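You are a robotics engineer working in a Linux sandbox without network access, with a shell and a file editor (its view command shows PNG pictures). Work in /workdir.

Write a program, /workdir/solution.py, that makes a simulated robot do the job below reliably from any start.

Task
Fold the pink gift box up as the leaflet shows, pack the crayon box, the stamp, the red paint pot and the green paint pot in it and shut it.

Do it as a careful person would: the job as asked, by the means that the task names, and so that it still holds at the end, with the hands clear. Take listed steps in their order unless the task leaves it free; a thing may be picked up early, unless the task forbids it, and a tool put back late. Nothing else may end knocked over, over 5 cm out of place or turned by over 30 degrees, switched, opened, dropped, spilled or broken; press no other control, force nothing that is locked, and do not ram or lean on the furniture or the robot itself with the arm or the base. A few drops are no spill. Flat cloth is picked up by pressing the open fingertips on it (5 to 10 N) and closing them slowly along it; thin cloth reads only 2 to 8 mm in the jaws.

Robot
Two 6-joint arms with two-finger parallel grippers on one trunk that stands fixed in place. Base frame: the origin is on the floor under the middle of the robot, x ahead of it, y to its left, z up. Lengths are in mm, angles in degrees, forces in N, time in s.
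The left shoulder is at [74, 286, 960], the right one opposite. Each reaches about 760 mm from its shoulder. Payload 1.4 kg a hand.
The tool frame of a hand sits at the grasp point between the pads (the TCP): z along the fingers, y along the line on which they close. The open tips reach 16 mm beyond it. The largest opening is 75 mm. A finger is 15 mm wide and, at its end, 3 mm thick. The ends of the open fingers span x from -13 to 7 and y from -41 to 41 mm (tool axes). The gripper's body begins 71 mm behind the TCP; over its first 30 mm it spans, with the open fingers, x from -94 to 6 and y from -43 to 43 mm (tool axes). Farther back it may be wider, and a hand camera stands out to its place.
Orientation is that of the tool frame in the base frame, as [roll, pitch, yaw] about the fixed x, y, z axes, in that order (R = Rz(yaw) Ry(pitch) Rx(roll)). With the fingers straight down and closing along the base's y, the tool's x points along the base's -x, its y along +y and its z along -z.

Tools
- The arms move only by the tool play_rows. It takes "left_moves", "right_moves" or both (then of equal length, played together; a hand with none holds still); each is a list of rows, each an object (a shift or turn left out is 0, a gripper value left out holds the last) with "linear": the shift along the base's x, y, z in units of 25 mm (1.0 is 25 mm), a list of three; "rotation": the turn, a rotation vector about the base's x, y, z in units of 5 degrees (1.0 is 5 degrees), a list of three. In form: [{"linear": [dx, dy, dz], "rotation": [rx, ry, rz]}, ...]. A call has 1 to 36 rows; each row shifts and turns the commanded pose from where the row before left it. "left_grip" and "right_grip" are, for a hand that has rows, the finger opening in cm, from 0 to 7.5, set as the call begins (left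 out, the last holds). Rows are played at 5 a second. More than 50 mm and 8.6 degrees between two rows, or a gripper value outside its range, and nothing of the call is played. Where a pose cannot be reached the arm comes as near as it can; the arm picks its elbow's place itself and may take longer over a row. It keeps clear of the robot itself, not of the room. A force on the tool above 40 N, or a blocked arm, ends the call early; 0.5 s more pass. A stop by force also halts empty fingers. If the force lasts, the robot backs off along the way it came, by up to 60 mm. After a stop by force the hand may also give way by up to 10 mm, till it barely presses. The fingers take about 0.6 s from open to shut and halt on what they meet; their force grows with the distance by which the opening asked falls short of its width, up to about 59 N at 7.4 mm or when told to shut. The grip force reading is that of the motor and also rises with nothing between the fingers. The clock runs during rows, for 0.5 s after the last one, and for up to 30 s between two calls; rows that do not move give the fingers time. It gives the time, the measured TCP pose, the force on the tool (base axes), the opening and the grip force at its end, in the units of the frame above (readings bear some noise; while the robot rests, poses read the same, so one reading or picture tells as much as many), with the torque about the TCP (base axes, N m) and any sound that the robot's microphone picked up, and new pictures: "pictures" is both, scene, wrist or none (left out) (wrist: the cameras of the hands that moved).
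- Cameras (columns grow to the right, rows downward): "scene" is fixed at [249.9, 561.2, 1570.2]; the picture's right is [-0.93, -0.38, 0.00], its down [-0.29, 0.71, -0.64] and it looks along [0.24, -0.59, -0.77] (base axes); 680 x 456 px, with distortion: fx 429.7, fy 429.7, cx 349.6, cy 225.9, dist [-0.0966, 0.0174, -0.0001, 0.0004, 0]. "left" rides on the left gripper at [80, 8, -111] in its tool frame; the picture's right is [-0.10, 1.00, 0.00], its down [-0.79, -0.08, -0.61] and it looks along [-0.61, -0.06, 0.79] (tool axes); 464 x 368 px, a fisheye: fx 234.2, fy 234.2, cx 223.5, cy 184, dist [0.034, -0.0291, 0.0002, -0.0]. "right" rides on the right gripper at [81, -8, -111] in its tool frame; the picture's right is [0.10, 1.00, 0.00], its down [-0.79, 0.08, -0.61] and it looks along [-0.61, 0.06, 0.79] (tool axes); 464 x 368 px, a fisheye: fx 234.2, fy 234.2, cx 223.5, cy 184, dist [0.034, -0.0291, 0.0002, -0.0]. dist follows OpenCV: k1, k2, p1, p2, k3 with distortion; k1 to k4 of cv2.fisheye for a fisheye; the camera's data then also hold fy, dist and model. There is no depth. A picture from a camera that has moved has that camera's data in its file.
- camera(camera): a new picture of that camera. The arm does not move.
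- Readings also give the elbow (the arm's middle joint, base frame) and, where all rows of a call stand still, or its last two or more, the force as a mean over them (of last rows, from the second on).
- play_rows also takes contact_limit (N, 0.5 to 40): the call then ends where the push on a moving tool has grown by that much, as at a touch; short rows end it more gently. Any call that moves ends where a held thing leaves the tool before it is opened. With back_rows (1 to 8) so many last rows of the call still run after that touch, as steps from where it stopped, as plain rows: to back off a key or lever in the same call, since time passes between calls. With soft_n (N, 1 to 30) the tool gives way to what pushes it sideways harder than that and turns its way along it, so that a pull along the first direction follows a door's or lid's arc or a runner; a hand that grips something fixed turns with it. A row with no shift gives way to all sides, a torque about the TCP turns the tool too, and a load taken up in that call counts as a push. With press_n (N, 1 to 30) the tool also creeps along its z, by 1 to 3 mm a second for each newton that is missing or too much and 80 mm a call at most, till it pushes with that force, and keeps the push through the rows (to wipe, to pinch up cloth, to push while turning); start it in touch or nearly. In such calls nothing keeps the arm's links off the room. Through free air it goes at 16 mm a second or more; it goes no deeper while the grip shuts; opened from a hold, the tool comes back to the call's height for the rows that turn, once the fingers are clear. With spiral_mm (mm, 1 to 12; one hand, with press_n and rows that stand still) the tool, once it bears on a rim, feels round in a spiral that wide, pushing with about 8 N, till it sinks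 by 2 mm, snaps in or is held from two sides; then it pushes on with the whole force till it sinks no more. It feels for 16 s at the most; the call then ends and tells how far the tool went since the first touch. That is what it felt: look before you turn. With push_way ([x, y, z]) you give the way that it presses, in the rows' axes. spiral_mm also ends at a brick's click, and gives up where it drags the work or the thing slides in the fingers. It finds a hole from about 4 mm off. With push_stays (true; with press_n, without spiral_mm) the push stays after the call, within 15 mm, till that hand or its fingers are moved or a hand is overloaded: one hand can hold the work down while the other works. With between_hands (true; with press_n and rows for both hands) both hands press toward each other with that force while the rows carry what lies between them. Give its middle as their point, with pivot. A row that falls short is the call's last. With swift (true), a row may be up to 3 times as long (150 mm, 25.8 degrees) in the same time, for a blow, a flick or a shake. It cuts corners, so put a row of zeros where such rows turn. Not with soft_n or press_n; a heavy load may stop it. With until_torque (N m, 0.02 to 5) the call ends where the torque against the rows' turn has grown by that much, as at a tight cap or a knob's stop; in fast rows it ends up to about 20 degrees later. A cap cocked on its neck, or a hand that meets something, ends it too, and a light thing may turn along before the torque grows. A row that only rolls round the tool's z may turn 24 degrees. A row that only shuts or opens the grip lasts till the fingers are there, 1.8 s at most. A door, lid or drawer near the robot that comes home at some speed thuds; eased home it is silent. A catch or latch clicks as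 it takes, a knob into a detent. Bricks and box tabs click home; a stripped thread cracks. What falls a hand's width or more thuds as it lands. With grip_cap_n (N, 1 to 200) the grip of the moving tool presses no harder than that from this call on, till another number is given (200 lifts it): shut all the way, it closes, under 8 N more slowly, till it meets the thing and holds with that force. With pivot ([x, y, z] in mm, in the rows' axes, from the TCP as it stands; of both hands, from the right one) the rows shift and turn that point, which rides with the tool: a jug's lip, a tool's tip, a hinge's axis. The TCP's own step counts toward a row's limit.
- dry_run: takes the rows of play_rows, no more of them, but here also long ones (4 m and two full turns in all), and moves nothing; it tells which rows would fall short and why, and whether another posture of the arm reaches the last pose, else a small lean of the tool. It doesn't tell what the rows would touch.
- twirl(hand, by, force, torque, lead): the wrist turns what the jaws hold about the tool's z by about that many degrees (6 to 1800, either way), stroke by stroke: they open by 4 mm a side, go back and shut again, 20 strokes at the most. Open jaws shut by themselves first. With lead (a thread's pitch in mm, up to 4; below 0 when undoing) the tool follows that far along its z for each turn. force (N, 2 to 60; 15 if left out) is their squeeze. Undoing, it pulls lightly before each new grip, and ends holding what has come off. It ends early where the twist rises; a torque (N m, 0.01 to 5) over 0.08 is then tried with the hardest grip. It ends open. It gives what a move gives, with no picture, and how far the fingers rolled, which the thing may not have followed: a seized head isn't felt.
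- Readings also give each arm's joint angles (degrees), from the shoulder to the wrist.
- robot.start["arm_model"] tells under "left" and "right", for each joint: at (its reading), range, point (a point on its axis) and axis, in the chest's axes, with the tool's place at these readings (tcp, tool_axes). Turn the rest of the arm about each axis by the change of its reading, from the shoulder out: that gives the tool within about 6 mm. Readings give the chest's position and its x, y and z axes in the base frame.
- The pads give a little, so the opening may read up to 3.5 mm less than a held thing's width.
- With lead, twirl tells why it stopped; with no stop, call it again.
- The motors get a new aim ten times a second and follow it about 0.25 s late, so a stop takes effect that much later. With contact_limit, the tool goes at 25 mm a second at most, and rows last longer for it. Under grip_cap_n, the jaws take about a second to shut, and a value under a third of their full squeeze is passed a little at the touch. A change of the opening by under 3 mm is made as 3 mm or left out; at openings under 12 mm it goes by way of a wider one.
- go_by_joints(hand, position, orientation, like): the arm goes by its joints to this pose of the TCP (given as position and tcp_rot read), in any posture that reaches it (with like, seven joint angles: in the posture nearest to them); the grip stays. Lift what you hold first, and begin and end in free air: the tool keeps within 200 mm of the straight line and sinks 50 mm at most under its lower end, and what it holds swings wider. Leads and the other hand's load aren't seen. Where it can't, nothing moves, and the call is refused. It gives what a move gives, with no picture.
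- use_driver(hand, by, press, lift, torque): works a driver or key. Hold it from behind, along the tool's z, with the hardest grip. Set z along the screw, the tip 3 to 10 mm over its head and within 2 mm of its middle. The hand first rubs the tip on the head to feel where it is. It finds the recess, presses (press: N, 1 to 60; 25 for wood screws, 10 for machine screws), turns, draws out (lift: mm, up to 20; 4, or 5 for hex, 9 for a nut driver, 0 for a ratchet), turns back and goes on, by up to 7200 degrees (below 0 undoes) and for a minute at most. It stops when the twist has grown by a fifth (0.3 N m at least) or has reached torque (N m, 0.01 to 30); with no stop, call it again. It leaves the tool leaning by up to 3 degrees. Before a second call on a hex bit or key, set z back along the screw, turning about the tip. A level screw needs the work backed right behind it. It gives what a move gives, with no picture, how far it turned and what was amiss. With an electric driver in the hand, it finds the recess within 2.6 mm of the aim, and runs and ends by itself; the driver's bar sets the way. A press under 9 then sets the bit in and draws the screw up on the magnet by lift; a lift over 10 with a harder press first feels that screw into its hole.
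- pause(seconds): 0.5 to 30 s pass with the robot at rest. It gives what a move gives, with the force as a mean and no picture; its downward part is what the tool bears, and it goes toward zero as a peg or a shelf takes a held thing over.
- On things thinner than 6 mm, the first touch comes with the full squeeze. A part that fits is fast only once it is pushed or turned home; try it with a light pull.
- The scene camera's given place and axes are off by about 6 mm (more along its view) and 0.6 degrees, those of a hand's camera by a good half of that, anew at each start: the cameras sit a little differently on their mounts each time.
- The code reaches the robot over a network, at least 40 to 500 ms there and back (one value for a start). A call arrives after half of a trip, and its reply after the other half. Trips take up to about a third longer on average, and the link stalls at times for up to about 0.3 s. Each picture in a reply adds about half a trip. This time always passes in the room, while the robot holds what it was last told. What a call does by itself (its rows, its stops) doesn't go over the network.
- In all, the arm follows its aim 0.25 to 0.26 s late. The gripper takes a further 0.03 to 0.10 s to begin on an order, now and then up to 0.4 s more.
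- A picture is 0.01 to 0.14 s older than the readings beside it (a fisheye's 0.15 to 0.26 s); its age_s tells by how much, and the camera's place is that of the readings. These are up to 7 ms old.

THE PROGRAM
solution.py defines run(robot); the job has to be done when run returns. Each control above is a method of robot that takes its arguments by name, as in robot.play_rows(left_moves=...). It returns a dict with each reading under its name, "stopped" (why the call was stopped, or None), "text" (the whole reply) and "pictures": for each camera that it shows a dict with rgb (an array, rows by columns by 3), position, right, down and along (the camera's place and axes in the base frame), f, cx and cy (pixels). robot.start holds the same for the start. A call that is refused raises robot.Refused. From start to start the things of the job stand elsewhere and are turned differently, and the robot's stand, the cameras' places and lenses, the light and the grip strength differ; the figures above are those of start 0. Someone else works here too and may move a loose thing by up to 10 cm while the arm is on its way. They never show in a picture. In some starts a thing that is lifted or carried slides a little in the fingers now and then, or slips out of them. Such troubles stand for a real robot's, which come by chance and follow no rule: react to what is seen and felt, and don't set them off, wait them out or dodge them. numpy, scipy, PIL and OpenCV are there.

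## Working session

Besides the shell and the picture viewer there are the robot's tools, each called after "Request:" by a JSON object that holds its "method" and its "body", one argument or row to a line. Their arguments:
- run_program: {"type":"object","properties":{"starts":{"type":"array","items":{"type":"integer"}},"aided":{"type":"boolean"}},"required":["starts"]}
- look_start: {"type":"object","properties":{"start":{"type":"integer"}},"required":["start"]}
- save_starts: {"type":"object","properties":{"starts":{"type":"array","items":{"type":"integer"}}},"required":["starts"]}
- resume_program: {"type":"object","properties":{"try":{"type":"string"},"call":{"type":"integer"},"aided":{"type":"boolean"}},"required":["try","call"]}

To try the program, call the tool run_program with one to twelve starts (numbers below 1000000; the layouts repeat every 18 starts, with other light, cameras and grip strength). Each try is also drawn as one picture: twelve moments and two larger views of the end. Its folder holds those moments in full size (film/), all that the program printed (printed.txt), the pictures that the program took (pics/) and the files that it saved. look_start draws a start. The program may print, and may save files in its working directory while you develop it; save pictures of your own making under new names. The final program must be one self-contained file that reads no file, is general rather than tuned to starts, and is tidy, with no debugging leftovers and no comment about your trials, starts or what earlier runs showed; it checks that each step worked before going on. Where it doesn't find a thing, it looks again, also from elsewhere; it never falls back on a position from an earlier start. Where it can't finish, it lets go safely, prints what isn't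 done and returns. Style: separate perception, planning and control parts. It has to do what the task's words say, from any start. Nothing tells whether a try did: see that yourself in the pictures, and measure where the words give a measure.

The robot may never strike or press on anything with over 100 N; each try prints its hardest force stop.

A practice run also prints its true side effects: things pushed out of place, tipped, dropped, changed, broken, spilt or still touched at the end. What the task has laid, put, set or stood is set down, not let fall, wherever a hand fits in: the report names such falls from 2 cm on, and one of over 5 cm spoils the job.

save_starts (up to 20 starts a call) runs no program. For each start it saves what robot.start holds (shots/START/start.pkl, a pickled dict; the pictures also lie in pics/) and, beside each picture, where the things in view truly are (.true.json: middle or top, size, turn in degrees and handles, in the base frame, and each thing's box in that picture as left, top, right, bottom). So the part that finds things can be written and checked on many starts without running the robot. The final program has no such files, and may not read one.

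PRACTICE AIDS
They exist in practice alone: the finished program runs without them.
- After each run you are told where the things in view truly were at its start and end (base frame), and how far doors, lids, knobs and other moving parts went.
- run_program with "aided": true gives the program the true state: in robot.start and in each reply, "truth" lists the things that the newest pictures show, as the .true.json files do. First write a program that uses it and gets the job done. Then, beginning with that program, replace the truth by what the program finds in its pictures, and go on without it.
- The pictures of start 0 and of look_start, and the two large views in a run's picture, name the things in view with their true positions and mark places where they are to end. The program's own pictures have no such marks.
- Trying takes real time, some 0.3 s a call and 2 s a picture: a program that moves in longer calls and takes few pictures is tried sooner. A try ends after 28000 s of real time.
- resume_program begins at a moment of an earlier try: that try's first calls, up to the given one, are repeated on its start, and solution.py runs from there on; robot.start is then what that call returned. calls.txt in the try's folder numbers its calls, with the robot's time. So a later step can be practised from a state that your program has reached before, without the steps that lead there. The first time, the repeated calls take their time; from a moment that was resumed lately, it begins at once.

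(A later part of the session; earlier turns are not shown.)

```bash
cd /workdir; cat src/1_see.py; cat dev/m.sh dev/mock.py dev/mock2.py dev/sheet.py
```

```text
# ======================================================================================
# Perception
# ======================================================================================

FINGERTIP = vec(7, 2, 16)       # the corner of a finger that its camera sees; y is counted from the pad


def camera_mount(hand):
    side = mirror(hand)
    u, _, v = np.linalg.svd(np.array([[-0.098 * side, -0.787, -0.609], [0.995, -0.078 * side, -0.06 * side],
                                      [0, -0.612, 0.791]]))
    return vec(80, 8 * side, -111), u @ v


def sample(image, pixels, outside=np.nan):
    """The image's values at these pixels."""
    flat = pixels.reshape(-1, 2).astype(np.float32)
    padded = np.pad(flat, ((0, -len(flat) % 512 or 512), (0, 0))).reshape(-1, 512, 2)
    values = cv2.remap(image, padded, None, cv2.INTER_LINEAR, borderMode=cv2.BORDER_CONSTANT,
                       borderValue=(outside,) * 3)
    return values.reshape(-1, *image.shape[2:])[:len(flat)].reshape(*pixels.shape[:-1], *image.shape[2:])


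def disc(size):
    return cv2.getStructuringElement(cv2.MORPH_ELLIPSE, (size, size))


class View:
    """One picture, with its lens, its place and the colour measures that are read from it."""

    def __init__(self, picture):
        self.fisheye = picture['model'] == 'fisheye'
        self.k = np.array(picture['dist'], float)
        self.focal, self.centre = vec(picture['f'], picture['fy']), vec(picture['cx'], picture['cy'])
        u, _, v = np.linalg.svd(np.column_stack([picture['right'], picture['down'], picture['along']]))
        self.eye, self.axes = np.array(picture['position'], float), u @ v
        self.rgb = cv2.GaussianBlur(np.asarray(picture['rgb'], np.float32), (0, 0), 0.7)
        self.value = self.rgb.max(-1)
        magenta = self.rgb[..., 0] + self.rgb[..., 2] - 2 * self.rgb[..., 1]
        smooth = cv2.GaussianBlur(magenta, (0, 0), 1.2)
        grey = (smooth > -0.08 * self.value - 3) & (smooth < 0.24 * self.value + 5)
        dark = (grey & (self.value < 0.42 * np.percentile(self.value, 90))).astype(np.uint8)
        robot = cv2.dilate(cv2.morphologyEx(dark, cv2.MORPH_OPEN, disc(9)), disc(17)) & dark
        self.hidden = cv2.dilate(robot, disc(5)) > 0
        self.magenta = np.where(self.hidden, np.nan, magenta).astype(np.float32)
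        pink = np.clip((magenta / (self.value + 60) - 0.04) / 0.08, 0, 1)
        self.pink = cv2.GaussianBlur(np.where(self.hidden, 0, 2 * pink - 1).astype(np.float32), (0, 0), 2)

    def lens(self, points):
        """Pixels of points given in the camera's axes."""
        k = self.k
        if self.fisheye:
            radius = np.hypot(points[..., 0], points[..., 1]) + 1e-9
            angle = np.arctan2(radius, points[..., 2])
            bent = np.where(angle > 1.3, 9, angle * np.polyval([*k[::-1], 1], angle * angle))
            return points[..., :2] * (bent / radius)[..., None] * self.focal + self.centre
        flat = points[..., :2] / np.maximum(points[..., 2:], 1e-3)
        square = np.minimum((flat * flat).sum(-1, keepdims=True), 2.0)
        return flat * np.polyval([k[4], k[1], k[0], 1], square) * self.focal + self.centre

    def project(self, points):
        return self.lens((points - self.eye) @ self.axes)


def fingertip_error(view, hand, gap):
    """How far the fingertips lie from where the camera's given mount puts them, or None if unclear."""
    place, axes = camera_mount(hand)
    tips = np.array([FINGERTIP * [1, side, 1] + [0, side * gap / 2, 0] for side in (-1, 1)])
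    found = []
    for x0, y0 in view.lens((tips - place) @ axes).round().astype(int) - [30, 22]:
        patch = cv2.resize(view.value[y0:y0 + 56, x0:x0 + 60], None, fx=4, fy=4, interpolation=cv2.INTER_CUBIC)
        finger, ground = np.percentile(patch[-30:], 12), np.median(patch[:60])
        labels = cv2.connectedComponents((patch < (finger + ground) / 2).astype(np.uint8))[1]
        if ground - finger < 60 or not labels[-1].any():
            return None
        rows, columns = np.nonzero(labels == np.bincount(labels[-1][labels[-1] > 0]).argmax())
        top = rows.min()
        if top < 4 or np.ptp(columns[rows < top + 24]) > 50:
            return None
        found.append([x0 + (columns[rows < top + 10].mean() + 0.5) / 4 - 0.5, y0 + (top + 0.5) / 4 - 0.5])
    fit = least_squares(lambda shift: (view.lens((tips + shift - place) @ axes) - found).ravel(), np.zeros(3))
    return fit.x if abs(fit.fun).max() < 1 and np.linalg.norm(fit.x) < 16 else None


# Spread of an arm's errors: joint zeros, tool pose, give under torque, backlash, pose of the arm's foot.
ARM_SPREAD = np.array([[1, 1, 1, 3, 3, 3], [4, 4, 4, 0.5, 0.5, 0.5], [0.01, 0.1, 0.2, 0.5, 0.5, 0.5],
                       [0.01, 0.01, 0.01, 0.2, 0.3, 0.3], [8, 8, 8, 0.6, 0.6, 0.6]])


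def erring_pose(errors, q, hand, torques):
    """The true pose of the frame that carries the camera, given the arm's errors."""
    zeros, tool, give, backlash, foot = errors.reshape(5, 6) * ARM_SPREAD
    position, rotation = forward(q + zeros + give * torques + backlash * np.tanh(torques / 0.05), hand)
    base, tilt = shoulder(hand) - 60 * UP, turn(foot[3:])
    return base + tilt @ (position + rotation @ tool[:3] - base) + foot[:3], tilt @ rotation @ turn(tool[3:])


class Outline:
    """The edges of the box that a view should show: steps from pink to not pink, and cut edges on pink."""

    def __init__(self, view, box, angles, chosen):
        rotations, shifts = panel_frames(angles)
        self.origin = vec(box[0], box[1], TABLE)
        self.rotations, self.shifts = rot_z(box[2]) @ rotations, shifts @ rot_z(box[2]).T + self.origin
        frames = self.rotations[BLANK.frame[chosen]]
        point = np.einsum('nij,nj->ni', frames, BLANK.point[chosen]) + self.shifts[BLANK.frame[chosen]]
        out, face, slot = np.einsum('nij,nj->ni', frames, BLANK.out[chosen]), frames[..., 2], BLANK.slot[chosen]
        distance = np.linalg.norm(view.eye - point, axis=1)
        toward, along = (view.eye - point) / distance[:, None], np.cross(face, out)
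        across = unit(np.cross(along, toward))
        width = np.where(slot, 5 * abs((out * across).sum(1)), CARD * abs((face * across).sum(1)))
        beside = across * (width / 2 + 2.5 * distance / view.focal[0])[:, None]
        hits = BLANK.first_hit(self.rotations, self.shifts, view.eye,
                               np.vstack([point, point - beside, point + beside])).reshape(3, -1)
        before, behind = np.isfinite(hits[1]), np.isfinite(hits[2])
        cut_shows = BLANK.cut[chosen] & ((toward * out).sum(1) > 0.15) | slot
        step = (before != behind) & (abs((along * toward).sum(1)) < 0.93)
        line = before & behind & cut_shows & (width * view.focal[0] / distance > 1.3)
        keep = (step | line) & (hits[0] > 1 - 4 / distance)
        across *= np.where(before, 1, -1)[:, None]
        point += across * (width * np.where(line, 0, np.where(cut_shows, -0.17, 0.5)))[:, None]
        self.point, self.across, self.line = point[keep], across[keep], line[keep]
        self.rides_on = BLANK.rides_on[chosen][keep]
        self.pixel = view.project(self.point)
        tangent = unit(view.project(self.point + along[keep]) - self.pixel)
        self.normal = tangent[:, ::-1] * [1, -1]
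        self.scale = ((view.project(self.point + self.across) - self.pixel) * self.normal).sum(1)
        self.normal *= np.sign(self.scale)[:, None]
        self.scale = abs(self.scale)
        self.width = width[keep] * self.scale

    def measure(self, view, span):
        """Per point: how far off (pixels) the best edge within span lies, if there is one, and if it is in sight."""
        span = np.broadcast_to(span, len(self.point))
        offsets = np.arange(-np.ceil(span.max(initial=1)), np.ceil(span.max(initial=1)) + 0.1, 0.5)
        centre = self.pixel[:, None] + self.normal[:, None] * offsets[:, None]
        reach = (self.normal * np.where(self.line, self.width / 2 + 2.2, 2)[:, None])[:, None]
        near, middle, far = (sample(view.magenta, centre + k * reach) for k in (-1, 0, 1))
        rim, line = np.minimum(near, far), self.line[:, None]
        response = np.where(line, (near + far) / 2 - middle, near - far)
        clear = np.where(line, (rim > 15) & (rim - middle > 0.2 * (rim + 20)),
                         (near > 12) & (near - far > 0.45 * (abs(near) + abs(far) + 20)))
        away = abs(offsets) / span[:, None]
        merit = np.where(clear & (away <= 1), response * (1 - 0.4 * away ** 2), 0)
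        best = merit.argmax(1)
        peak = np.where(clear & (abs(offsets - offsets[best][:, None]) < 2.1), response, 0)
        weight = np.maximum(peak - 0.7 * peak.max(1, keepdims=True), 0)
        return (weight @ offsets / (weight.sum(1) + 1e-9), merit.max(1) > 0,
                np.isfinite(response[:, len(offsets) // 2]))

    def slopes(self, view):
        """How each point's pixel moves with the camera's pose, and with the box's pose and its angles."""
        def about(origin):
            return np.radians(np.cross(self.point - origin, self.across))

        columns = [self.across[:, 0], self.across[:, 1], about(self.origin)[:, 2]]
        for j, (_, point, out) in enumerate(HINGES.values()):
            rotation = self.rotations[j + 1]
            swing = about(rotation @ vec(*point, 0) + self.shifts[j + 1]) @ rotation @ vec(out[1], -out[0], 0)
            columns.append(swing * self.rides_on[:, j])
        scale = self.scale[:, None]
        return -np.hstack([self.across, about(view.eye)]) * scale, np.column_stack(columns) * scale


def search_box(view, box, angles, reach, swing, fine=False):
    """The box's place within reach and swing that best parts pink from not pink, and how well it does."""
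    outline = Outline(view, box, angles, slice(None, None, 2))
    point, across = outline.point[~outline.line] - outline.origin, outline.across[~outline.line]
    step = 4 if fine else 10
    grid = np.arange(-np.ceil(reach / step), np.ceil(reach / step) + 1) * step
    shifts = np.stack(np.meshgrid(grid, grid, [0]), -1).reshape(-1, 1, 3)
    best = (-np.inf, box)
    for yaw in np.arange(-np.ceil(swing * 3 / step), np.ceil(swing * 3 / step) + 1) * step / 3:
        inside, outside = (
            sample(view.pink, view.project((point + k * step * across) @ rot_z(yaw).T + outline.origin + shifts), 0)
            for k in (-1, 1))
        score = (np.minimum(inside, -outside) + 0.5 * (inside - outside)).sum(1) / (2 * len(point))
        score -= 0.02 * ((shifts[:, 0] ** 2).sum(1) / reach ** 2 + (yaw / swing) ** 2)
        if score.max() > best[0]:
            best = (score.max(), box + [*shifts[score.argmax(), 0, :2], yaw])
    return best if fine else search_box(view, best[1], angles, 10, 3, True)


class Estimate:
    """A Kalman filter over both arms' errors, the box's place (x, y, yaw) and its panels' angles."""

    ARM = {'left': slice(0, 30), 'right': slice(30, 60)}
    BOX, ANGLES, SHAPE, SLOP = slice(60, 63), slice(63, 77), slice(60, 77), slice(77, 83)

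    def __init__(self):
        self.mean = np.zeros(83)
        self.cov = np.diag(np.r_[np.ones(60), 400, 400, 16, np.full(14, 0.1), np.ones(6)])
        self.tip_errors = {hand: [] for hand in HANDS}
        self.unsure = {}

    @property
    def box(self):
        return self.mean[self.BOX].copy()

    def box_frame(self):
        return vec(*self.box[:2], TABLE), rot_z(self.box[2])

    def angle(self, name):
        return self.mean[self.ANGLES][PANELS.index(name)]

    def tool_pose(self, q, hand):
        position, rotation = erring_pose(self.mean[self.ARM[hand]], q, hand, gravity_torques(q, hand))
        return position + rotation @ np.median(self.tip_errors[hand] or [np.zeros(3)], 0), rotation

    def _reset(self, index, value, spread):
        self.mean[index], self.cov[index, :], self.cov[:, index] = value, 0, 0
        self.cov[index, index] = spread ** 2

    def box_moved(self, spread, to=None):
        """The box may have shifted by about this much, from where it was or from where it was taken to."""
        if to is not None:
            self.mean[self.BOX] = to
        self.cov[self.BOX, self.BOX] += np.diag([spread, spread, spread / 3]) ** 2

    def panel_moved(self, name, guess, low=None, high=None, spread=4):
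        """The panel should now stand at about guess; with low and high, the next views search that range."""
        self._reset(63 + PANELS.index(name), guess, spread)
        if low is not None:
            self.unsure[name] = (low, high)

    def _place_camera(self, view, state, q, hand, torques):
        """Puts the view where this state has it, and tells how its pose changes with the arm's errors."""
        place, axes = camera_mount(hand)

        def camera(errors):
            position, rotation = erring_pose(errors, q, hand, torques)
            return position + rotation @ place, rotation @ axes

        errors = state[self.ARM[hand]]
        eye, frame = camera(errors)
        view.eye, view.axes = eye + state[self.SLOP][:3], turn(state[self.SLOP][3:]) @ frame
        nudged = [camera(errors + 0.01 * nudge) for nudge in np.eye(30)]
        return np.array([[*(e - eye), *turn_of(f @ frame.T)] for e, f in nudged]).T / 0.01

    def _fit(self, view, state, arm, chosen, spans):
        """Moves the state until the chosen edges fit the view. Gives it with its covariance."""
        prior = np.linalg.inv(self.cov)
        for span in spans:
            camera_slopes = self._place_camera(view, state, *arm)
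            outline = Outline(view, state[self.BOX], state[self.ANGLES], chosen)
            error, found, _ = outline.measure(view, span)
            by_camera, by_shape = outline.slopes(view)
            slopes = np.zeros((len(error), len(state)))
            slopes[:, self.ARM[arm[1]]], slopes[:, self.SLOP] = by_camera @ camera_slopes, by_camera
            slopes[:, self.SHAPE] = by_shape
            step = np.zeros(len(state))
            for loose in (span, span / 2.5, span / 5):
                misfit = (error - slopes @ step) / max(loose, 0.8)
                weight = found / (1 + misfit ** 2) ** 2 / (1 + outline.scale ** 2 + (span / 4) ** 2)
                information = prior + slopes.T @ (slopes * weight[:, None])
                step = np.linalg.solve(information, slopes.T @ (weight * error) - prior @ (state - self.mean))
            state = state + step
        self._place_camera(view, state, *arm)
        return state, np.linalg.inv(information)

    @staticmethod
    def _support(view, box, angles, chosen, span):
        """How many of the chosen edge points are found, and how many are in sight."""
        error, found, in_sight = Outline(view, box, angles, chosen).measure(view, span)
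        return (found * in_sight * (1 - 0.5 * (error / span) ** 2)).sum(), in_sight.sum()

    def _scan(self, view, state, name):
        """The panel's best supported angle, or None where the view doesn't show it."""
        j = PANELS.index(name)
        angles, guess, best = state[self.ANGLES].copy(), self.angle(name), (3.0, None)
        for angles[j] in np.arange(self.unsure[name][0], self.unsure[name][1] + 1, 2.0):
            found, in_sight = self._support(view, state[self.BOX], angles, BLANK.rides_on[:, j], 3.0)
            score = found - 0.3 * in_sight - abs(angles[j] - guess) / 30
            if score > best[0]:
                best = (score, angles[j])
        return best[1]

    def absorb(self, view, hand, q, gap):
        """Takes in a hand camera's view. False, with nothing changed, if the box is not where it should be."""
        tip_error = fingertip_error(view, hand, gap) if gap > 45 else None
        if tip_error is not None:
            self.tip_errors[hand].append(tip_error)
        for i, spread in enumerate((0.6, 0.6, 0.6, 0.12, 0.12, 0.12)):
            self._reset(77 + i, 0, spread)
        arm, state = (q, hand, gravity_torques(q, hand)), self.mean.copy()
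        camera_slopes = self._place_camera(view, state, *arm)
        own = self.cov[self.ARM[hand], self.ARM[hand]]
        doubt = np.sqrt(np.diag(camera_slopes @ own @ camera_slopes.T)[3:].sum() * 25
                        + np.diag(self.cov)[self.BOX] @ [0.5, 0.5, 4])
        spans = (10, 6, 4, 3)
        if doubt > 6:
            state[self.BOX] = search_box(view, self.box, state[self.ANGLES], 3 * doubt, min(doubt, 30))[1]
            spans = (22, 16, 12) + spans
        steady = ~BLANK.rides_on[:, [PANELS.index(name) for name in self.unsure]].any(1)
        state, _ = self._fit(view, state, arm, steady, spans)
        found, in_sight = self._support(view, state[self.BOX], state[self.ANGLES], steady, 2.5)
        self.quality = (found, in_sight, doubt)
        if found < max(14, 0.45 * in_sight):
            return False
        for name in [name for name in PANELS if name in self.unsure]:
            angle = self._scan(view, state, name)
            if angle is not None:
                state[63 + PANELS.index(name)] = angle
                self.panel_moved(name, angle)
                del self.unsure[name]
        steady = ~BLANK.rides_on[:, [PANELS.index(name) for name in self.unsure]].any(1)
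        self.mean, self.cov = self._fit(view, state, arm, steady, (4, 3, 3))
        drift = np.r_[np.zeros(63), np.full(14, 0.1), np.zeros(6)]
        drift[self.ARM[hand]][:6] = (0.04 / ARM_SPREAD[0]) ** 2
        self.cov += np.diag(drift)
        return True
#!/bin/bash
cd /workdir; timeout 100 python3 dev/mock2.py "$@" 2>&1 | grep -v -e ' tip \[' -e ' TRUE' | tail -12
import sys,os,pickle,json,importlib.util
sys.path.insert(0,'/workdir/dev')
from kin import *
class Mock:
    class Refused(Exception):pass
    def __init__(s,i):
        s.start=pickle.load(open(f'/workdir/shots/{i}/start.pkl','rb'));T={}
        for c in['scene','left','right']:
            for t in json.load(open(f'/workdir/shots/{i}/pics/000_{c}.true.json'))['things']:T[t['name']]=t
        s.start['truth']=list(T.values());s.s=dict(s.start);s.s['text']='';s.n=0
    def out(s):
        s.n+=1
        if s.n>3000:raise SystemExit('too many calls')
        return dict(s.s)
    def put(s,h,P,R):
        q=ik(P,R,h)
        if margin(P,R,h)<0 and s.n!=getattr(s,'said',-1):s.said=s.n;print('   mock: unreachable',s.n,h,P.round(),None if q is None else q.round())
        s.s[h+'_position']=list(P);s.s[h+'_tcp_rot']=list(R2rpy(R))
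        if q is not None:s.s[h+'_joint angles']=list(q[:2])+[0]+list(q[2:])
    def play_rows(s,**k):
        for h in('left','right'):
            rows=k.get(h+'_moves')
            if not rows:continue
            assert 1<=len(rows)<=36;json.dumps(k);n=len(rows)
            P=np.array(s.s[h+'_position']);R=rpy2R(s.s[h+'_tcp_rot'])
            for r in rows:
                d=25*np.array(r.get('linear',[0,0,0]));w=5*np.array(r.get('rotation',[0,0,0]))
                assert np.linalg.norm(d)<=50.01 and np.linalg.norm(w)<=8.61,(d,w)
                P=P+d;R=vr(w)@R;s.put(h,P,R)
            if h+'_grip' in k:assert 0<=k[h+'_grip']<=7.5;s.s[h+'_finger_gap']=k[h+'_grip']*10
        s.s['t']+=n*.2+.5;return s.out()
    def dry_run(s,**k):json.dumps(k);return {'text':'all rows can be played'}
    def camera(s,camera):return s.out()
    def pause(s,seconds):s.s['t']+=seconds;return s.out()
    def go_by_joints(s,hand,position,orientation,like=None):s.put(hand,np.array(position),rpy2R(orientation));return s.out()
if __name__=='__main__':
    sp=importlib.util.spec_from_file_location('sol','/workdir/solution.py');m=importlib.util.module_from_spec(sp);sp.loader.exec_module(m)
    os.makedirs('/tmp/mock',exist_ok=True);os.chdir('/tmp/mock');r=Mock(int(sys.argv[1])%18)
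    if len(sys.argv)>2:
        import glob;log=pickle.load(open(glob.glob('/workdir/runs/%03d_*/rig.pkl'%int(sys.argv[2]))[0],'rb'))
        e=log[-1] if len(sys.argv)<4 else min(log,key=lambda e:abs(e['t']-float(sys.argv[3])))
        for h,P in zip(('left','right'),e['key']):r.put(h,np.array(P),e['cmd'][h][1])
        r.s['t']=e['t'];r.s['truth']=list(e['truth'].values());r.start=dict(r.s)
    m.run(r);print('MOCK DONE calls',r.n,'t',r.s['t'])
import sys,importlib.util
sys.path.insert(0,'/workdir/dev')
from mock import *
import h
r=Mock(int(sys.argv[1])%18)
if len(sys.argv)>2:
    E=list(h.records(int(sys.argv[2])));e=E[-1] if len(sys.argv)<4 else min(E,key=lambda e:abs(e[3]['t']-float(sys.argv[3])))
    r.s.update(e[3]);r.s['truth']=list(pickle.loads(e[2])[2].values());r.s['text']='';r.start=dict(r.s)
sp=importlib.util.spec_from_file_location('sol','/workdir/solution.py');m=importlib.util.module_from_spec(sp);sp.loader.exec_module(m)
os.makedirs('/tmp/mock',exist_ok=True);os.chdir('/tmp/mock');m.run(r);print('MOCK DONE')
import sys,pickle,glob,cv2,numpy as np
run=int(sys.argv[1]);ims=[]
for i in sys.argv[2:]:
    d=pickle.load(open(glob.glob('/workdir/runs/%03d_*/snap%03d.pkl'%(run,int(i)))[0],'rb'));im=cv2.imdecode(d['pic']['rgb'],1)[...,::-1].copy()
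    if d['cam']=='scene':im=cv2.resize(im[140:416,200:548],(464,368),interpolation=cv2.INTER_CUBIC)
    cv2.putText(im,i,(4,18),0,.6,(0,255,255),2);ims.append(im)
c=3 if len(ims)!=4 else 2;ims+=[ims[0]*0]*(-len(ims)%c)
cv2.imwrite('/tmp/m.png',np.vstack([np.hstack(ims[i:i+c]) for i in range(0,len(ims),c)]))
```

```bash
cd /workdir; cat runs/058_start11/printed.txt; cat runs/057_start11/printed.txt; ls runs | tail -20
```

```text
restored 0.2
 TRUE0  [ 363.  129. -180.] z 741.0 front=30 top=8 inner=2 s-=77 s+=78 fe-=83 fe+=83
   brace l tip [ 68.  -44.1   2.1] lean [ -5.2 -23.6] F [ 1.1  1.3 21.1] gap 62.4 gf 0.4 t463
 TRUE1  [ 362.  129. -180.] z 741.0 front=30 top=8 inner=2 s-=77 s+=90 fe-=83 fe+=84 w+=90
   s0 r tip [ 1.  89.  76.4] lean [ 0.5 30.3] F [2.6 3.6 0.9] gap 38.2 gf 0.1 t467
 TRUE2  [ 362.  129. -180.] z 741.0 front=84 top=13 inner=5 s-=76 s+=90 fe-=88 fe+=89 w+=90
   s1 r tip [ 1.1 55.4 63.7] lean [ 1.1 23.7] F [1.4 3.1 1.1] gap 38.4 gf 0.4 t470
 TRUE3  [ 362.  129. -180.] z 741.0 front=87 top=10 inner=3 s-=76 s+=90 fe-=89 fe+=89 w+=90
   s2 r tip [10.  82.5 14.9] lean [-1.2  7.5] F [1.5 1.6 0.3] gap 38.2 gf 0.6 t473
 TRUE4  [ 362.  129. -180.] z 741.0 front=58 top=9 inner=2 s-=76 s+=90 fe-=83 fe+=88 w+=90
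   s0 r tip [ 9.7 80.9 11.4] lean [-0.8  4. ] F [7.8 9.7 4.8] gap 38.4 gf 1.6 t475
 TRUE5  [ 362.  129. -180.] z 741.0 front=59 top=11 inner=4 s-=76 s+=90 fe-=83 fe+=88 w+=90
   s0 r tip [ 9.1 82.5 13.4] lean [-0.8 -0.2] F [11.2 10.1  5.5] gap 24.0 gf 3.0 t477
 TRUE6  [ 362.  129. -180.] z 741.0 front=63 top=14 inner=6 s-=76 s+=90 fe-=83 fe+=88 w+=90
   s1 r tip [ 4.3 72.5 18.8] lean [ 0.3 -0.4] F [1.3 0.7 5.4] gap 2.0 gf 53.1 t479
 TRUE7  [ 363.  129. -180.] z 741.0 front=90 top=5 s-=75 s+=89 fe-=90 fe+=90 w+=90
   s0 r tip [ 5.4 73.8 18.6] lean [-0.4 -0.6] F [ 1.2 -0.3 -1. ] gap 22.0 gf 0.4 t481
 TRUE8  [ 363.  130. -180.] z 741.0 front=76 top=8 inner=2 s-=75 s+=89 fe-=85 fe+=89 w+=90
   s1 r tip [ 3.9 73.1 16.9] lean [-0.1 -0.2] F [-2.1 -2.1  3. ] gap 22.2 gf 0.5 t483
 TRUE9  [ 363.  130. -180.] z 741.0 front=75 top=9 inner=2 s-=75 s+=89 fe-=85 fe+=89 w+=90
   s2 r tip [ 3.4 71.8 18. ] lean [ 0.2 -0.4] F [-0.9 -2.   3.4] gap 2.0 gf 53.3 t485
 TRUE10  [ 363.  129. -180.] z 741.0 front=90 top=4 s-=75 s+=89 fe-=91 fe+=90 w+=90
   s1 r tip [ 5.5 75.7 99.2] lean [-0.8 -1.4] F [ 3.1  2.  -2.9] gap 30.0 gf 0.2 t489
 TRUE11  [ 363.  129. -180.] z 741.0 front=50 top=8 inner=2 s-=75 s+=89 fe-=83 fe+=87 w+=90
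calls 29 t 488.6
restored 0.2
 TRUE0  [ 363.  129. -180.] z 741.0 front=30 top=8 inner=2 s-=77 s+=78 fe-=83 fe+=83
 TRUE1  [ 363.  129. -180.] z 741.0 front=20 top=8 inner=28 s-=77 s+=78 fe-=83 fe+=83
   brace l tip [ 70.  -42.6   3.4] lean [ -5.4 -24. ] F [-2.1  0.  22. ] gap 62.2 gf 0.3 t477
 TRUE2  [ 362.  129. -180.] z 741.0 front=20 top=8 inner=28 s-=77 s+=84 fe-=83 fe+=83 w+=90
   s0 r tip [ 3.8 76.7 57.2] lean [ 0.1 24.5] F [7.2 6.8 4. ] gap 40.0 gf 0.0 t482
 TRUE3  [ 362.  129. -180.] z 741.0 front=84 top=17 inner=44 s-=76 s+=84 fe-=88 fe+=89 w+=90
   s1 r tip [ 2.6 74.  50.2] lean [-0.2 14.6] F [1.3 0.2 8.3] gap 40.2 gf 1.1 t485
 TRUE4  [ 362.  129. -180.] z 741.0 front=84 top=20 inner=65 s-=77 s+=84 fe-=88 fe+=89 w+=90
   s0 r tip [ 3.2 65.1 43.7] lean [-0.6  9.6] F [ 1.   3.2 10.6] gap 39.8 gf 0.1 t487
 TRUE5  [ 362.  129. -180.] z 741.0 front=91 top=22 inner=77 s-=80 s+=84 fe-=96 fe+=102 w+=90
   s0 r tip [ 3.4 65.8 41.9] lean [-0.3  9.1] F [-0.2  3.1 11.9] gap 40.0 gf 0.2 t489
 TRUE6  [ 362.  129. -180.] z 741.0 front=91 top=22 inner=83 s-=81 s+=84 fe-=95 fe+=100 w+=90
   s0 r tip [-0.1 58.5 19.3] lean [1.  9.5] F [4.4 2.4 5.2] gap 40.4 gf 1.3 t491
 TRUE7  [ 362.  129. -180.] z 741.0 front=89 top=21 inner=108 s-=83 s+=84 fe-=89 fe+=89 w+=90
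   s0 r tip [-0.2 61.1 14.4] lean [1.7 4.6] F [6.6 4.6 6.3] gap 29.6 gf 45.0 t493
 TRUE8  [ 362.  129. -180.] z 741.0 front=90 top=31 inner=118 s-=85 s+=85 fe-=90 fe+=90 w+=90
   s1 r tip [-0.1 70.9 12. ] lean [0.7 0.1] F [7.9 5.9 6.1] gap 8.4 gf 53.3 t495
 TRUE9  [ 362.  129. -180.] z 741.0 front=91 top=56 inner=123 s-=87 s+=87 fe-=90 fe+=90 w+=90
   s0 r tip [-0.5 64.7 16.4] lean [0.6 1.7] F [-2.2 -5.6 -0.6] gap 22.4 gf 2.1 t497
 TRUE10  [ 362.  129. -180.] z 741.0 front=89 top=43 inner=114 s-=87 s+=87 fe-=90 fe+=90 w+=90
   s1 r tip [-0.5 64.4 15.7] lean [0.6 1.8] F [-1.  -2.4  1.7] gap 21.6 gf 1.2 t498
 TRUE11  [ 362.  129. -180.] z 741.0 front=89 top=43 inner=114 s-=87 s+=87 fe-=90 fe+=90 w+=90
   s2 r tip [ 0.2 69.4 15.1] lean [0.7 0.7] F [-0.6 -1.7  2.3] gap 8.2 gf 52.9 t501
 TRUE12  [ 362.  129. -180.] z 741.0 front=91 top=57 inner=122 s-=88 s+=88 fe-=90 fe+=90 w+=90
   s1 r tip [  5.   72.9 103.9] lean [-0.9 -0. ] F [-7.9 -9.8 -0.6] gap 30.2 gf 0.1 t505
 TRUE13  [ 362.  129. -180.] z 741.0 front=52 top=29 inner=71 s-=77 s+=84 fe-=83 fe+=83 w+=90
calls 39 t 504.7
039_start11
040_start11
041_start11
042_start11
043_start11
044_start11
045_start11
046_start11
047_start11
048_start11
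049_start11
050_start11
051_start11
052_start11
053_start11
054_start11
055_start11
056_start11
057_start11
058_start11
```

```bash
cd /workdir; for r in 051 052 053 054 055; do echo == $r; cut -c1-170 runs/${r}_start11/printed.txt | tail -24; done; sed -n '/^def wall_bend/,/^def wall_press/p' dev/plan_057.py
```

```text
== 051
 TRUE11 bent [ 363.  129. -180.] z 741.0 front=47 top=41 inner=4 s-=77 s+=78 fe-=83 fe+=83
   s0 r tip [ 2.8 56.7 65.4] lean [ 0.5 16.5] F [1.5 2.3 2.4] gap 0.0 gf 36.8 t466
 TRUE12  [ 363.  129. -180.] z 741.0 front=77 top=60 inner=7 s-=77 s+=77 fe-=88 fe+=87
   s1 r tip [ 0.7 50.6 43.7] lean [0.2 3. ] F [7.  5.4 5.9] gap 0.0 gf 36.8 t468
 TRUE13  [ 363.  129. -180.] z 741.0 front=79 top=93 inner=13 s-=91 s+=91 fe-=98 fe+=97
   s3 r tip [-0.  35.9 48. ] lean [1.8 5.2] F [-2.2 -8.   8.4] gap 46.4 gf 0.1 t475
 TRUE14  [ 363.  129. -180.] z 741.0 front=71 top=95 inner=13 s-=90 s+=90 fe-=88 fe+=88
   s0 r tip [-0.1 36.8 46.6] lean [2.  5.7] F [ 1.9 -7.4 18.1] gap 46.2 gf 0.2 t477
 TRUE15  [ 363.  129. -180.] z 741.0 front=71 top=93 inner=16 s-=90 s+=90 fe-=88 fe+=88
   s0 r tip [ 0.1 36.7 46.4] lean [2.3 5.9] F [ 0.8 -6.  20.2] gap 46.4 gf 0.1 t480
 TRUE16  [ 363.  129. -180.] z 741.0 front=70 top=93 inner=16 s-=90 s+=90 fe-=88 fe+=88
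   s0 r tip [ 0.7 37.7 44.8] lean [2.2 5.6] F [ 4.1 -2.3 21.8] gap 46.2 gf 0.0 t482
 TRUE17  [ 363.  129. -180.] z 741.0 front=70 top=92 inner=17 s-=90 s+=90 fe-=88 fe+=88
   s0 r tip [-0.5 40.7 45.8] lean [1.5 4.8] F [ 2.5  1.2 15.6] gap 33.2 gf 0.0 t484
 TRUE18  [ 363.  129. -180.] z 741.0 front=70 top=92 inner=18 s-=90 s+=90 fe-=88 fe+=88
   s1 r tip [-0.4 44.8 45.5] lean [1.2 4.8] F [-1.1 -3.4 14.3] gap 23.6 gf 0.0 t486
 TRUE19  [ 363.  129. -180.] z 741.0 front=71 top=92 inner=18 s-=90 s+=90 fe-=89 fe+=89
   s2 r tip [-0.6 48.2 45.6] lean [1.1 5.5] F [-1.2 -2.1 12.5] gap 16.4 gf 0.0 t488
 TRUE20  [ 363.  129. -180.] z 741.0 front=71 top=92 inner=18 s-=90 s+=90 fe-=90 fe+=90
   s3 r tip [-0.2 56.2 45. ] lean [0.7 4.4] F [-1.6 -1.2  8.9] gap 0.0 gf 9.8 t490
 TRUE21  [ 363.  129. -180.] z 741.0 front=72 top=93 inner=15 s-=90 s+=90 fe-=91 fe+=90
   s1 r tip [  6.9  72.1 104.4] lean [-0.9 -0.1] F [ 7.9  6.4 -1.6] gap 30.0 gf 0.0 t494
 TRUE22  [ 363.  129. -180.] z 741.0 front=47 top=55 inner=7 s-=77 s+=78 fe-=83 fe+=83
calls 78 t 493.7
== 052
restored 1.0
 TRUE0  [ 363.  129. -180.] z 741.0 front=47 top=41 inner=4 s-=77 s+=78 fe-=83 fe+=83
   s1 r tip [ 1.6 67.2 47.1] lean [ 0.4 14.5] F [3.5 2.7 8. ] gap 40.2 gf 1.3 t468
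 TRUE1  [ 363.  129. -180.] z 741.0 front=78 top=78 inner=12 s-=83 s+=83 fe-=100 fe+=99
   s2 r tip [ 2.3 51.3 40.8] lean [-0.3 15.2] F [1.9 7.8 4.6] gap 40.0 gf 0.3 t470
 TRUE2  [ 363.  129. -180.] z 741.0 front=92 top=79 inner=12 s-=88 s+=88 fe-=117 fe+=115
   s0 r tip [ 1.5 53.1 39.9] lean [ 0.1 10.1] F [ 2.3  4.  11.8] gap 39.8 gf 0.1 t473
 TRUE3  [ 363.  129. -180.] z 741.0 front=92 top=79 inner=13 s-=89 s+=89 fe-=117 fe+=116
   s0 r tip [ 1.6 53.6 38.2] lean [0.  9.8] F [ 1.4  4.1 14.9] gap 40.0 gf 0.1 t475
 TRUE4  [ 363.  129. -180.] z 741.0 front=92 top=80 inner=15 s-=90 s+=90 fe-=117 fe+=116
   s0 r tip [ 1.8 54.  36.5] lean [0.1 9.7] F [-0.9  2.4 18.7] gap 40.0 gf 0.1 t477
 TRUE5  [ 363.  129. -180.] z 741.0 front=92 top=81 inner=16 s-=91 s+=91 fe-=118 fe+=116
   s0 r tip [-0.5 60.2 37.7] lean [0.1 5.8] F [ -5.9 -10.2  12.1] gap 40.8 gf 3.7 t480
 TRUE6  [ 363.  129. -180.] z 741.0 front=91 top=82 inner=17 s-=92 s+=92 fe-=116 fe+=115
   s1 r tip [ 0.2 64.1 40.1] lean [0.1 4.8] F [ 1.3 -2.5 12.7] gap 27.8 gf 10.7 t482
 TRUE7  [ 363.  129. -180.] z 741.0 front=90 top=82 inner=19 s-=92 s+=91 fe-=114 fe+=111
   s2 r tip [-0.9 68.4 42.9] lean [-0.1  4.6] F [-0.2 -1.4 10.3] gap 17.8 gf 8.4 t484
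 TRUE8  [ 363.  129. -180.] z 741.0 front=88 top=88 inner=14 s-=92 s+=91 fe-=110 fe+=105
   s3 r tip [ 0.6 64.6 46.8] lean [-0.4  3.3] F [1.  3.4 9.4] gap 0.0 gf 27.9 t486
 TRUE9  [ 363.  129. -180.] z 741.0 front=89 top=80 inner=7 s-=87 s+=87 fe-=102 fe+=99
   s1 r tip [  4.1  75.6 103.6] lean [-0.9 -0.3] F [-1.2 -0.7 -2.4] gap 30.0 gf 0.0 t490
 TRUE10  [ 363.  129. -180.] z 741.0 front=52 top=48 inner=7 s-=77 s+=78 fe-=83 fe+=83
calls 24 t 490.0
== 053
 TRUE4  [ 363.  129. -180.] z 741.0 front=51 top=13 inner=62 s-=77 s+=78 fe-=83 fe+=83
   s1 r tip [-0.7 71.2 60.2] lean [ 0.7 27.3] F [-4.2  1.6  2.8] gap 40.2 gf 1.3 t475
 TRUE5  [ 363.  129. -180.] z 741.0 front=44 top=17 inner=83 s-=77 s+=78 fe-=83 fe+=83
   s2 r tip [-0.9 41.5 64.7] lean [ 0.9 29.2] F [0.4 2.9 4.1] gap 40.0 gf 0.1 t477
 TRUE6  [ 363.  129. -180.] z 741.0 front=77 top=18 inner=80 s-=77 s+=78 fe-=97 fe+=94
   s3 r tip [-1.9 31.  58.1] lean [ 1.6 21.1] F [1.  1.7 8.1] gap 39.8 gf 0.0 t479
 TRUE7  [ 363.  129. -180.] z 741.0 front=89 top=18 inner=78 s-=80 s+=80 fe-=112 fe+=108
   s0 r tip [-3.2 28.9 53.5] lean [ 2.  15.2] F [ 1.   1.8 14.1] gap 39.6 gf 0.0 t482
 TRUE8  [ 363.  129. -180.] z 741.0 front=93 top=18 inner=78 s-=83 s+=82 fe-=117 fe+=113
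   s0 r tip [-3.7 30.  52.6] lean [ 1.9 14.5] F [-1.9 -1.8 18.5] gap 39.6 gf 0.0 t484
 TRUE9  [ 363.  129. -180.] z 741.0 front=93 top=19 inner=78 s-=83 s+=83 fe-=117 fe+=113
   s0 r tip [-3.7 30.5 51.5] lean [ 2.2 14.4] F [ 1.7  0.3 23. ] gap 39.6 gf 0.0 t486
 TRUE10  [ 363.  129. -180.] z 741.0 front=92 top=20 inner=79 s-=84 s+=83 fe-=117 fe+=113
   s0 r tip [  6.  116.    7.6] lean [-1.4 -5.8] F [-2.   0.5  2.6] gap 40.2 gf 1.8 t488
 TRUE11  [ 363.  129. -180.] z 741.0 front=7 top=12 inner=59 s-=77 s+=78 fe-=82 fe+=82
   s1 r tip [  5.8 113.8   6.7] lean [-1.6 -5.7] F [1.8 2.7 2.8] gap 26.6 gf 1.1 t490
 TRUE12  [ 363.  129. -180.] z 741.0 front=7 top=14 inner=68 s-=77 s+=78 fe-=83 fe+=82
   s2 r tip [  6.  113.6   8. ] lean [-1.4 -5.6] F [3.4 8.  2.1] gap 16.4 gf 2.5 t492
 TRUE13  [ 363.  129. -180.] z 741.0 front=9 top=14 inner=73 s-=77 s+=78 fe-=83 fe+=82
   s3 r tip [  6.2 113.7  22.2] lean [-2.1 -7. ] F [1.5 8.8 6. ] gap 3.0 gf 48.2 t495
 TRUE14  [ 363.  129. -180.] z 741.0 front=24 top=17 inner=60 s-=77 s+=78 fe-=83 fe+=82
   s1 r tip [ -0.4  79.8 104.8] lean [ 0.3 -1.1] F [-3.3 -2.4 -1.2] gap 30.0 gf 0.0 t499
 TRUE15  [ 363.  129. -180.] z 741.0 front=33 top=9 inner=49 s-=77 s+=78 fe-=83 fe+=82
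calls 38 t 498.6
== 054
restored 0.2
 TRUE0  [ 363.  129. -180.] z 741.0 front=30 top=8 inner=2 s-=77 s+=78 fe-=83 fe+=83
 TRUE1  [ 363.  129. -180.] z 741.0 front=20 top=9 inner=43 s-=77 s+=78 fe-=83 fe+=83
   s0 r tip [-0.9 74.7 51. ] lean [ 0.8 32.9] F [1.6 3.9 1. ] gap 40.0 gf 0.2 t472
 TRUE2  [ 363.  129. -180.] z 741.0 front=83 top=14 inner=57 s-=76 s+=77 fe-=88 fe+=88
   s1 r tip [-0.4 45.7 67. ] lean [ 0.6 30.8] F [3.2 4.2 1.6] gap 40.2 gf 0.9 t475
 TRUE3  [ 363.  129. -180.] z 741.0 front=91 top=11 inner=49 s-=76 s+=76 fe-=93 fe+=93
   s2 r tip [-0.7 44.5 61.7] lean [ 0.8 21.3] F [2.7 5.  9.8] gap 40.0 gf 0.1 t478
 TRUE4  [ 363.  129. -180.] z 741.0 front=91 top=12 inner=53 s-=76 s+=76 fe-=93 fe+=93
   s0 r tip [-1.2 44.  57.4] lean [ 1.3 12.1] F [ 1.2  2.7 15.2] gap 39.8 gf 0.0 t480
 TRUE5  [ 363.  129. -180.] z 741.0 front=91 top=13 inner=59 s-=77 s+=77 fe-=93 fe+=93
   s0 r tip [-1.1 44.  56. ] lean [ 1.4 11.6] F [ 0.9  1.7 19.9] gap 39.8 gf 0.0 t482
 TRUE6  [ 363.  129. -180.] z 741.0 front=91 top=14 inner=66 s-=78 s+=78 fe-=93 fe+=93
   s0 r tip [-1.4 44.3 54.2] lean [ 1.6 11.6] F [ 2.2  1.4 24.4] gap 39.6 gf 0.1 t484
 TRUE7  [ 363.  129. -180.] z 741.0 front=91 top=16 inner=74 s-=78 s+=78 fe-=93 fe+=93
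calls 23 t 484.2
== 055
 TRUE1  [ 363.  129. -180.] z 741.0 front=20 top=9 inner=43 s-=77 s+=78 fe-=83 fe+=83
   s0 r tip [ 0.6 76.8 50.2] lean [ 0.5 32.4] F [3.7 4.5 1.5] gap 40.0 gf 0.2 t472
 TRUE2  [ 363.  129. -180.] z 741.0 front=80 top=15 inner=61 s-=76 s+=77 fe-=86 fe+=87
   s1 r tip [ 0.7 57.1 49.2] lean [ 0.2 28.1] F [4.  4.1 2.6] gap 40.0 gf 0.0 t474
 TRUE3  [ 363.  129. -180.] z 741.0 front=92 top=14 inner=63 s-=77 s+=77 fe-=96 fe+=96
   s2 r tip [ 1.1 57.  46.1] lean [ 0.1 18.6] F [6.5 9.6 6.7] gap 40.0 gf 0.1 t476
 TRUE4  [ 363.  129. -180.] z 741.0 front=92 top=14 inner=73 s-=78 s+=78 fe-=96 fe+=95
   s0 r tip [ 0.7 57.7 45.2] lean [-0.1  9.6] F [ 1.6  5.3 12.4] gap 39.8 gf 0.0 t479
 TRUE5  [ 363.  129. -180.] z 741.0 front=92 top=16 inner=78 s-=79 s+=79 fe-=96 fe+=96
   s0 r tip [ 0.7 58.5 40.9] lean [-0.1  9.2] F [ 1.   4.8 15.9] gap 39.8 gf 0.0 t481
 TRUE6  [ 363.  129. -180.] z 741.0 front=91 top=17 inner=86 s-=80 s+=80 fe-=96 fe+=95
   s0 r tip [ 0.3 55.   9.9] lean [1.4 8.1] F [ 1.4  0.3 10. ] gap 40.4 gf 5.2 t483
 TRUE7  [ 363.  129. -180.] z 741.0 front=89 top=20 inner=112 s-=83 s+=83 fe-=89 fe+=89
   s0 r tip [ 1.8 62.7  5.8] lean [1.  3.6] F [ -5.2 -15.6   1. ] gap 41.0 gf 7.2 t486
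 TRUE8  [ 363.  129. -180.] z 741.0 front=79 top=13 inner=100 s-=84 s+=84 fe-=88 fe+=88
   s1 r tip [ 2.1 62.5  5.6] lean [0.9 3.5] F [ -1.5 -10.2   0.4] gap 39.4 gf 36.0 t488
 TRUE9  [ 363.  129. -180.] z 741.0 front=80 top=4 inner=109 s-=84 s+=84 fe-=88 fe+=88
   s2 r tip [ 2.5 61.3  6. ] lean [0.8 3.8] F [ 4.1 -2.  -1. ] gap 39.2 gf 35.6 t490
 TRUE10  [ 363.  129. -180.] z 741.0 front=79 top=4 inner=109 s-=84 s+=84 fe-=88 fe+=88
   s3 r tip [ 2.9 61.2  5.8] lean [0.4 2.2] F [ 3.   1.2 -3.1] gap 39.2 gf 35.0 t493
 TRUE11  [ 363.  129. -180.] z 741.0 front=80 top=4 inner=111 s-=85 s+=85 fe-=88 fe+=88
   s1 r tip [-1.  61.6 49.9] lean [ 0.2 -0.2] F [  3.5  -1.2 -21. ] gap 39.2 gf 53.1 t497
 TRUE12  [ 365.  123. -180.] z 766.0 front=73 inner=111 back=3 s-=84 s+=84 fe-=87 fe+=87
calls 34 t 496.7
```

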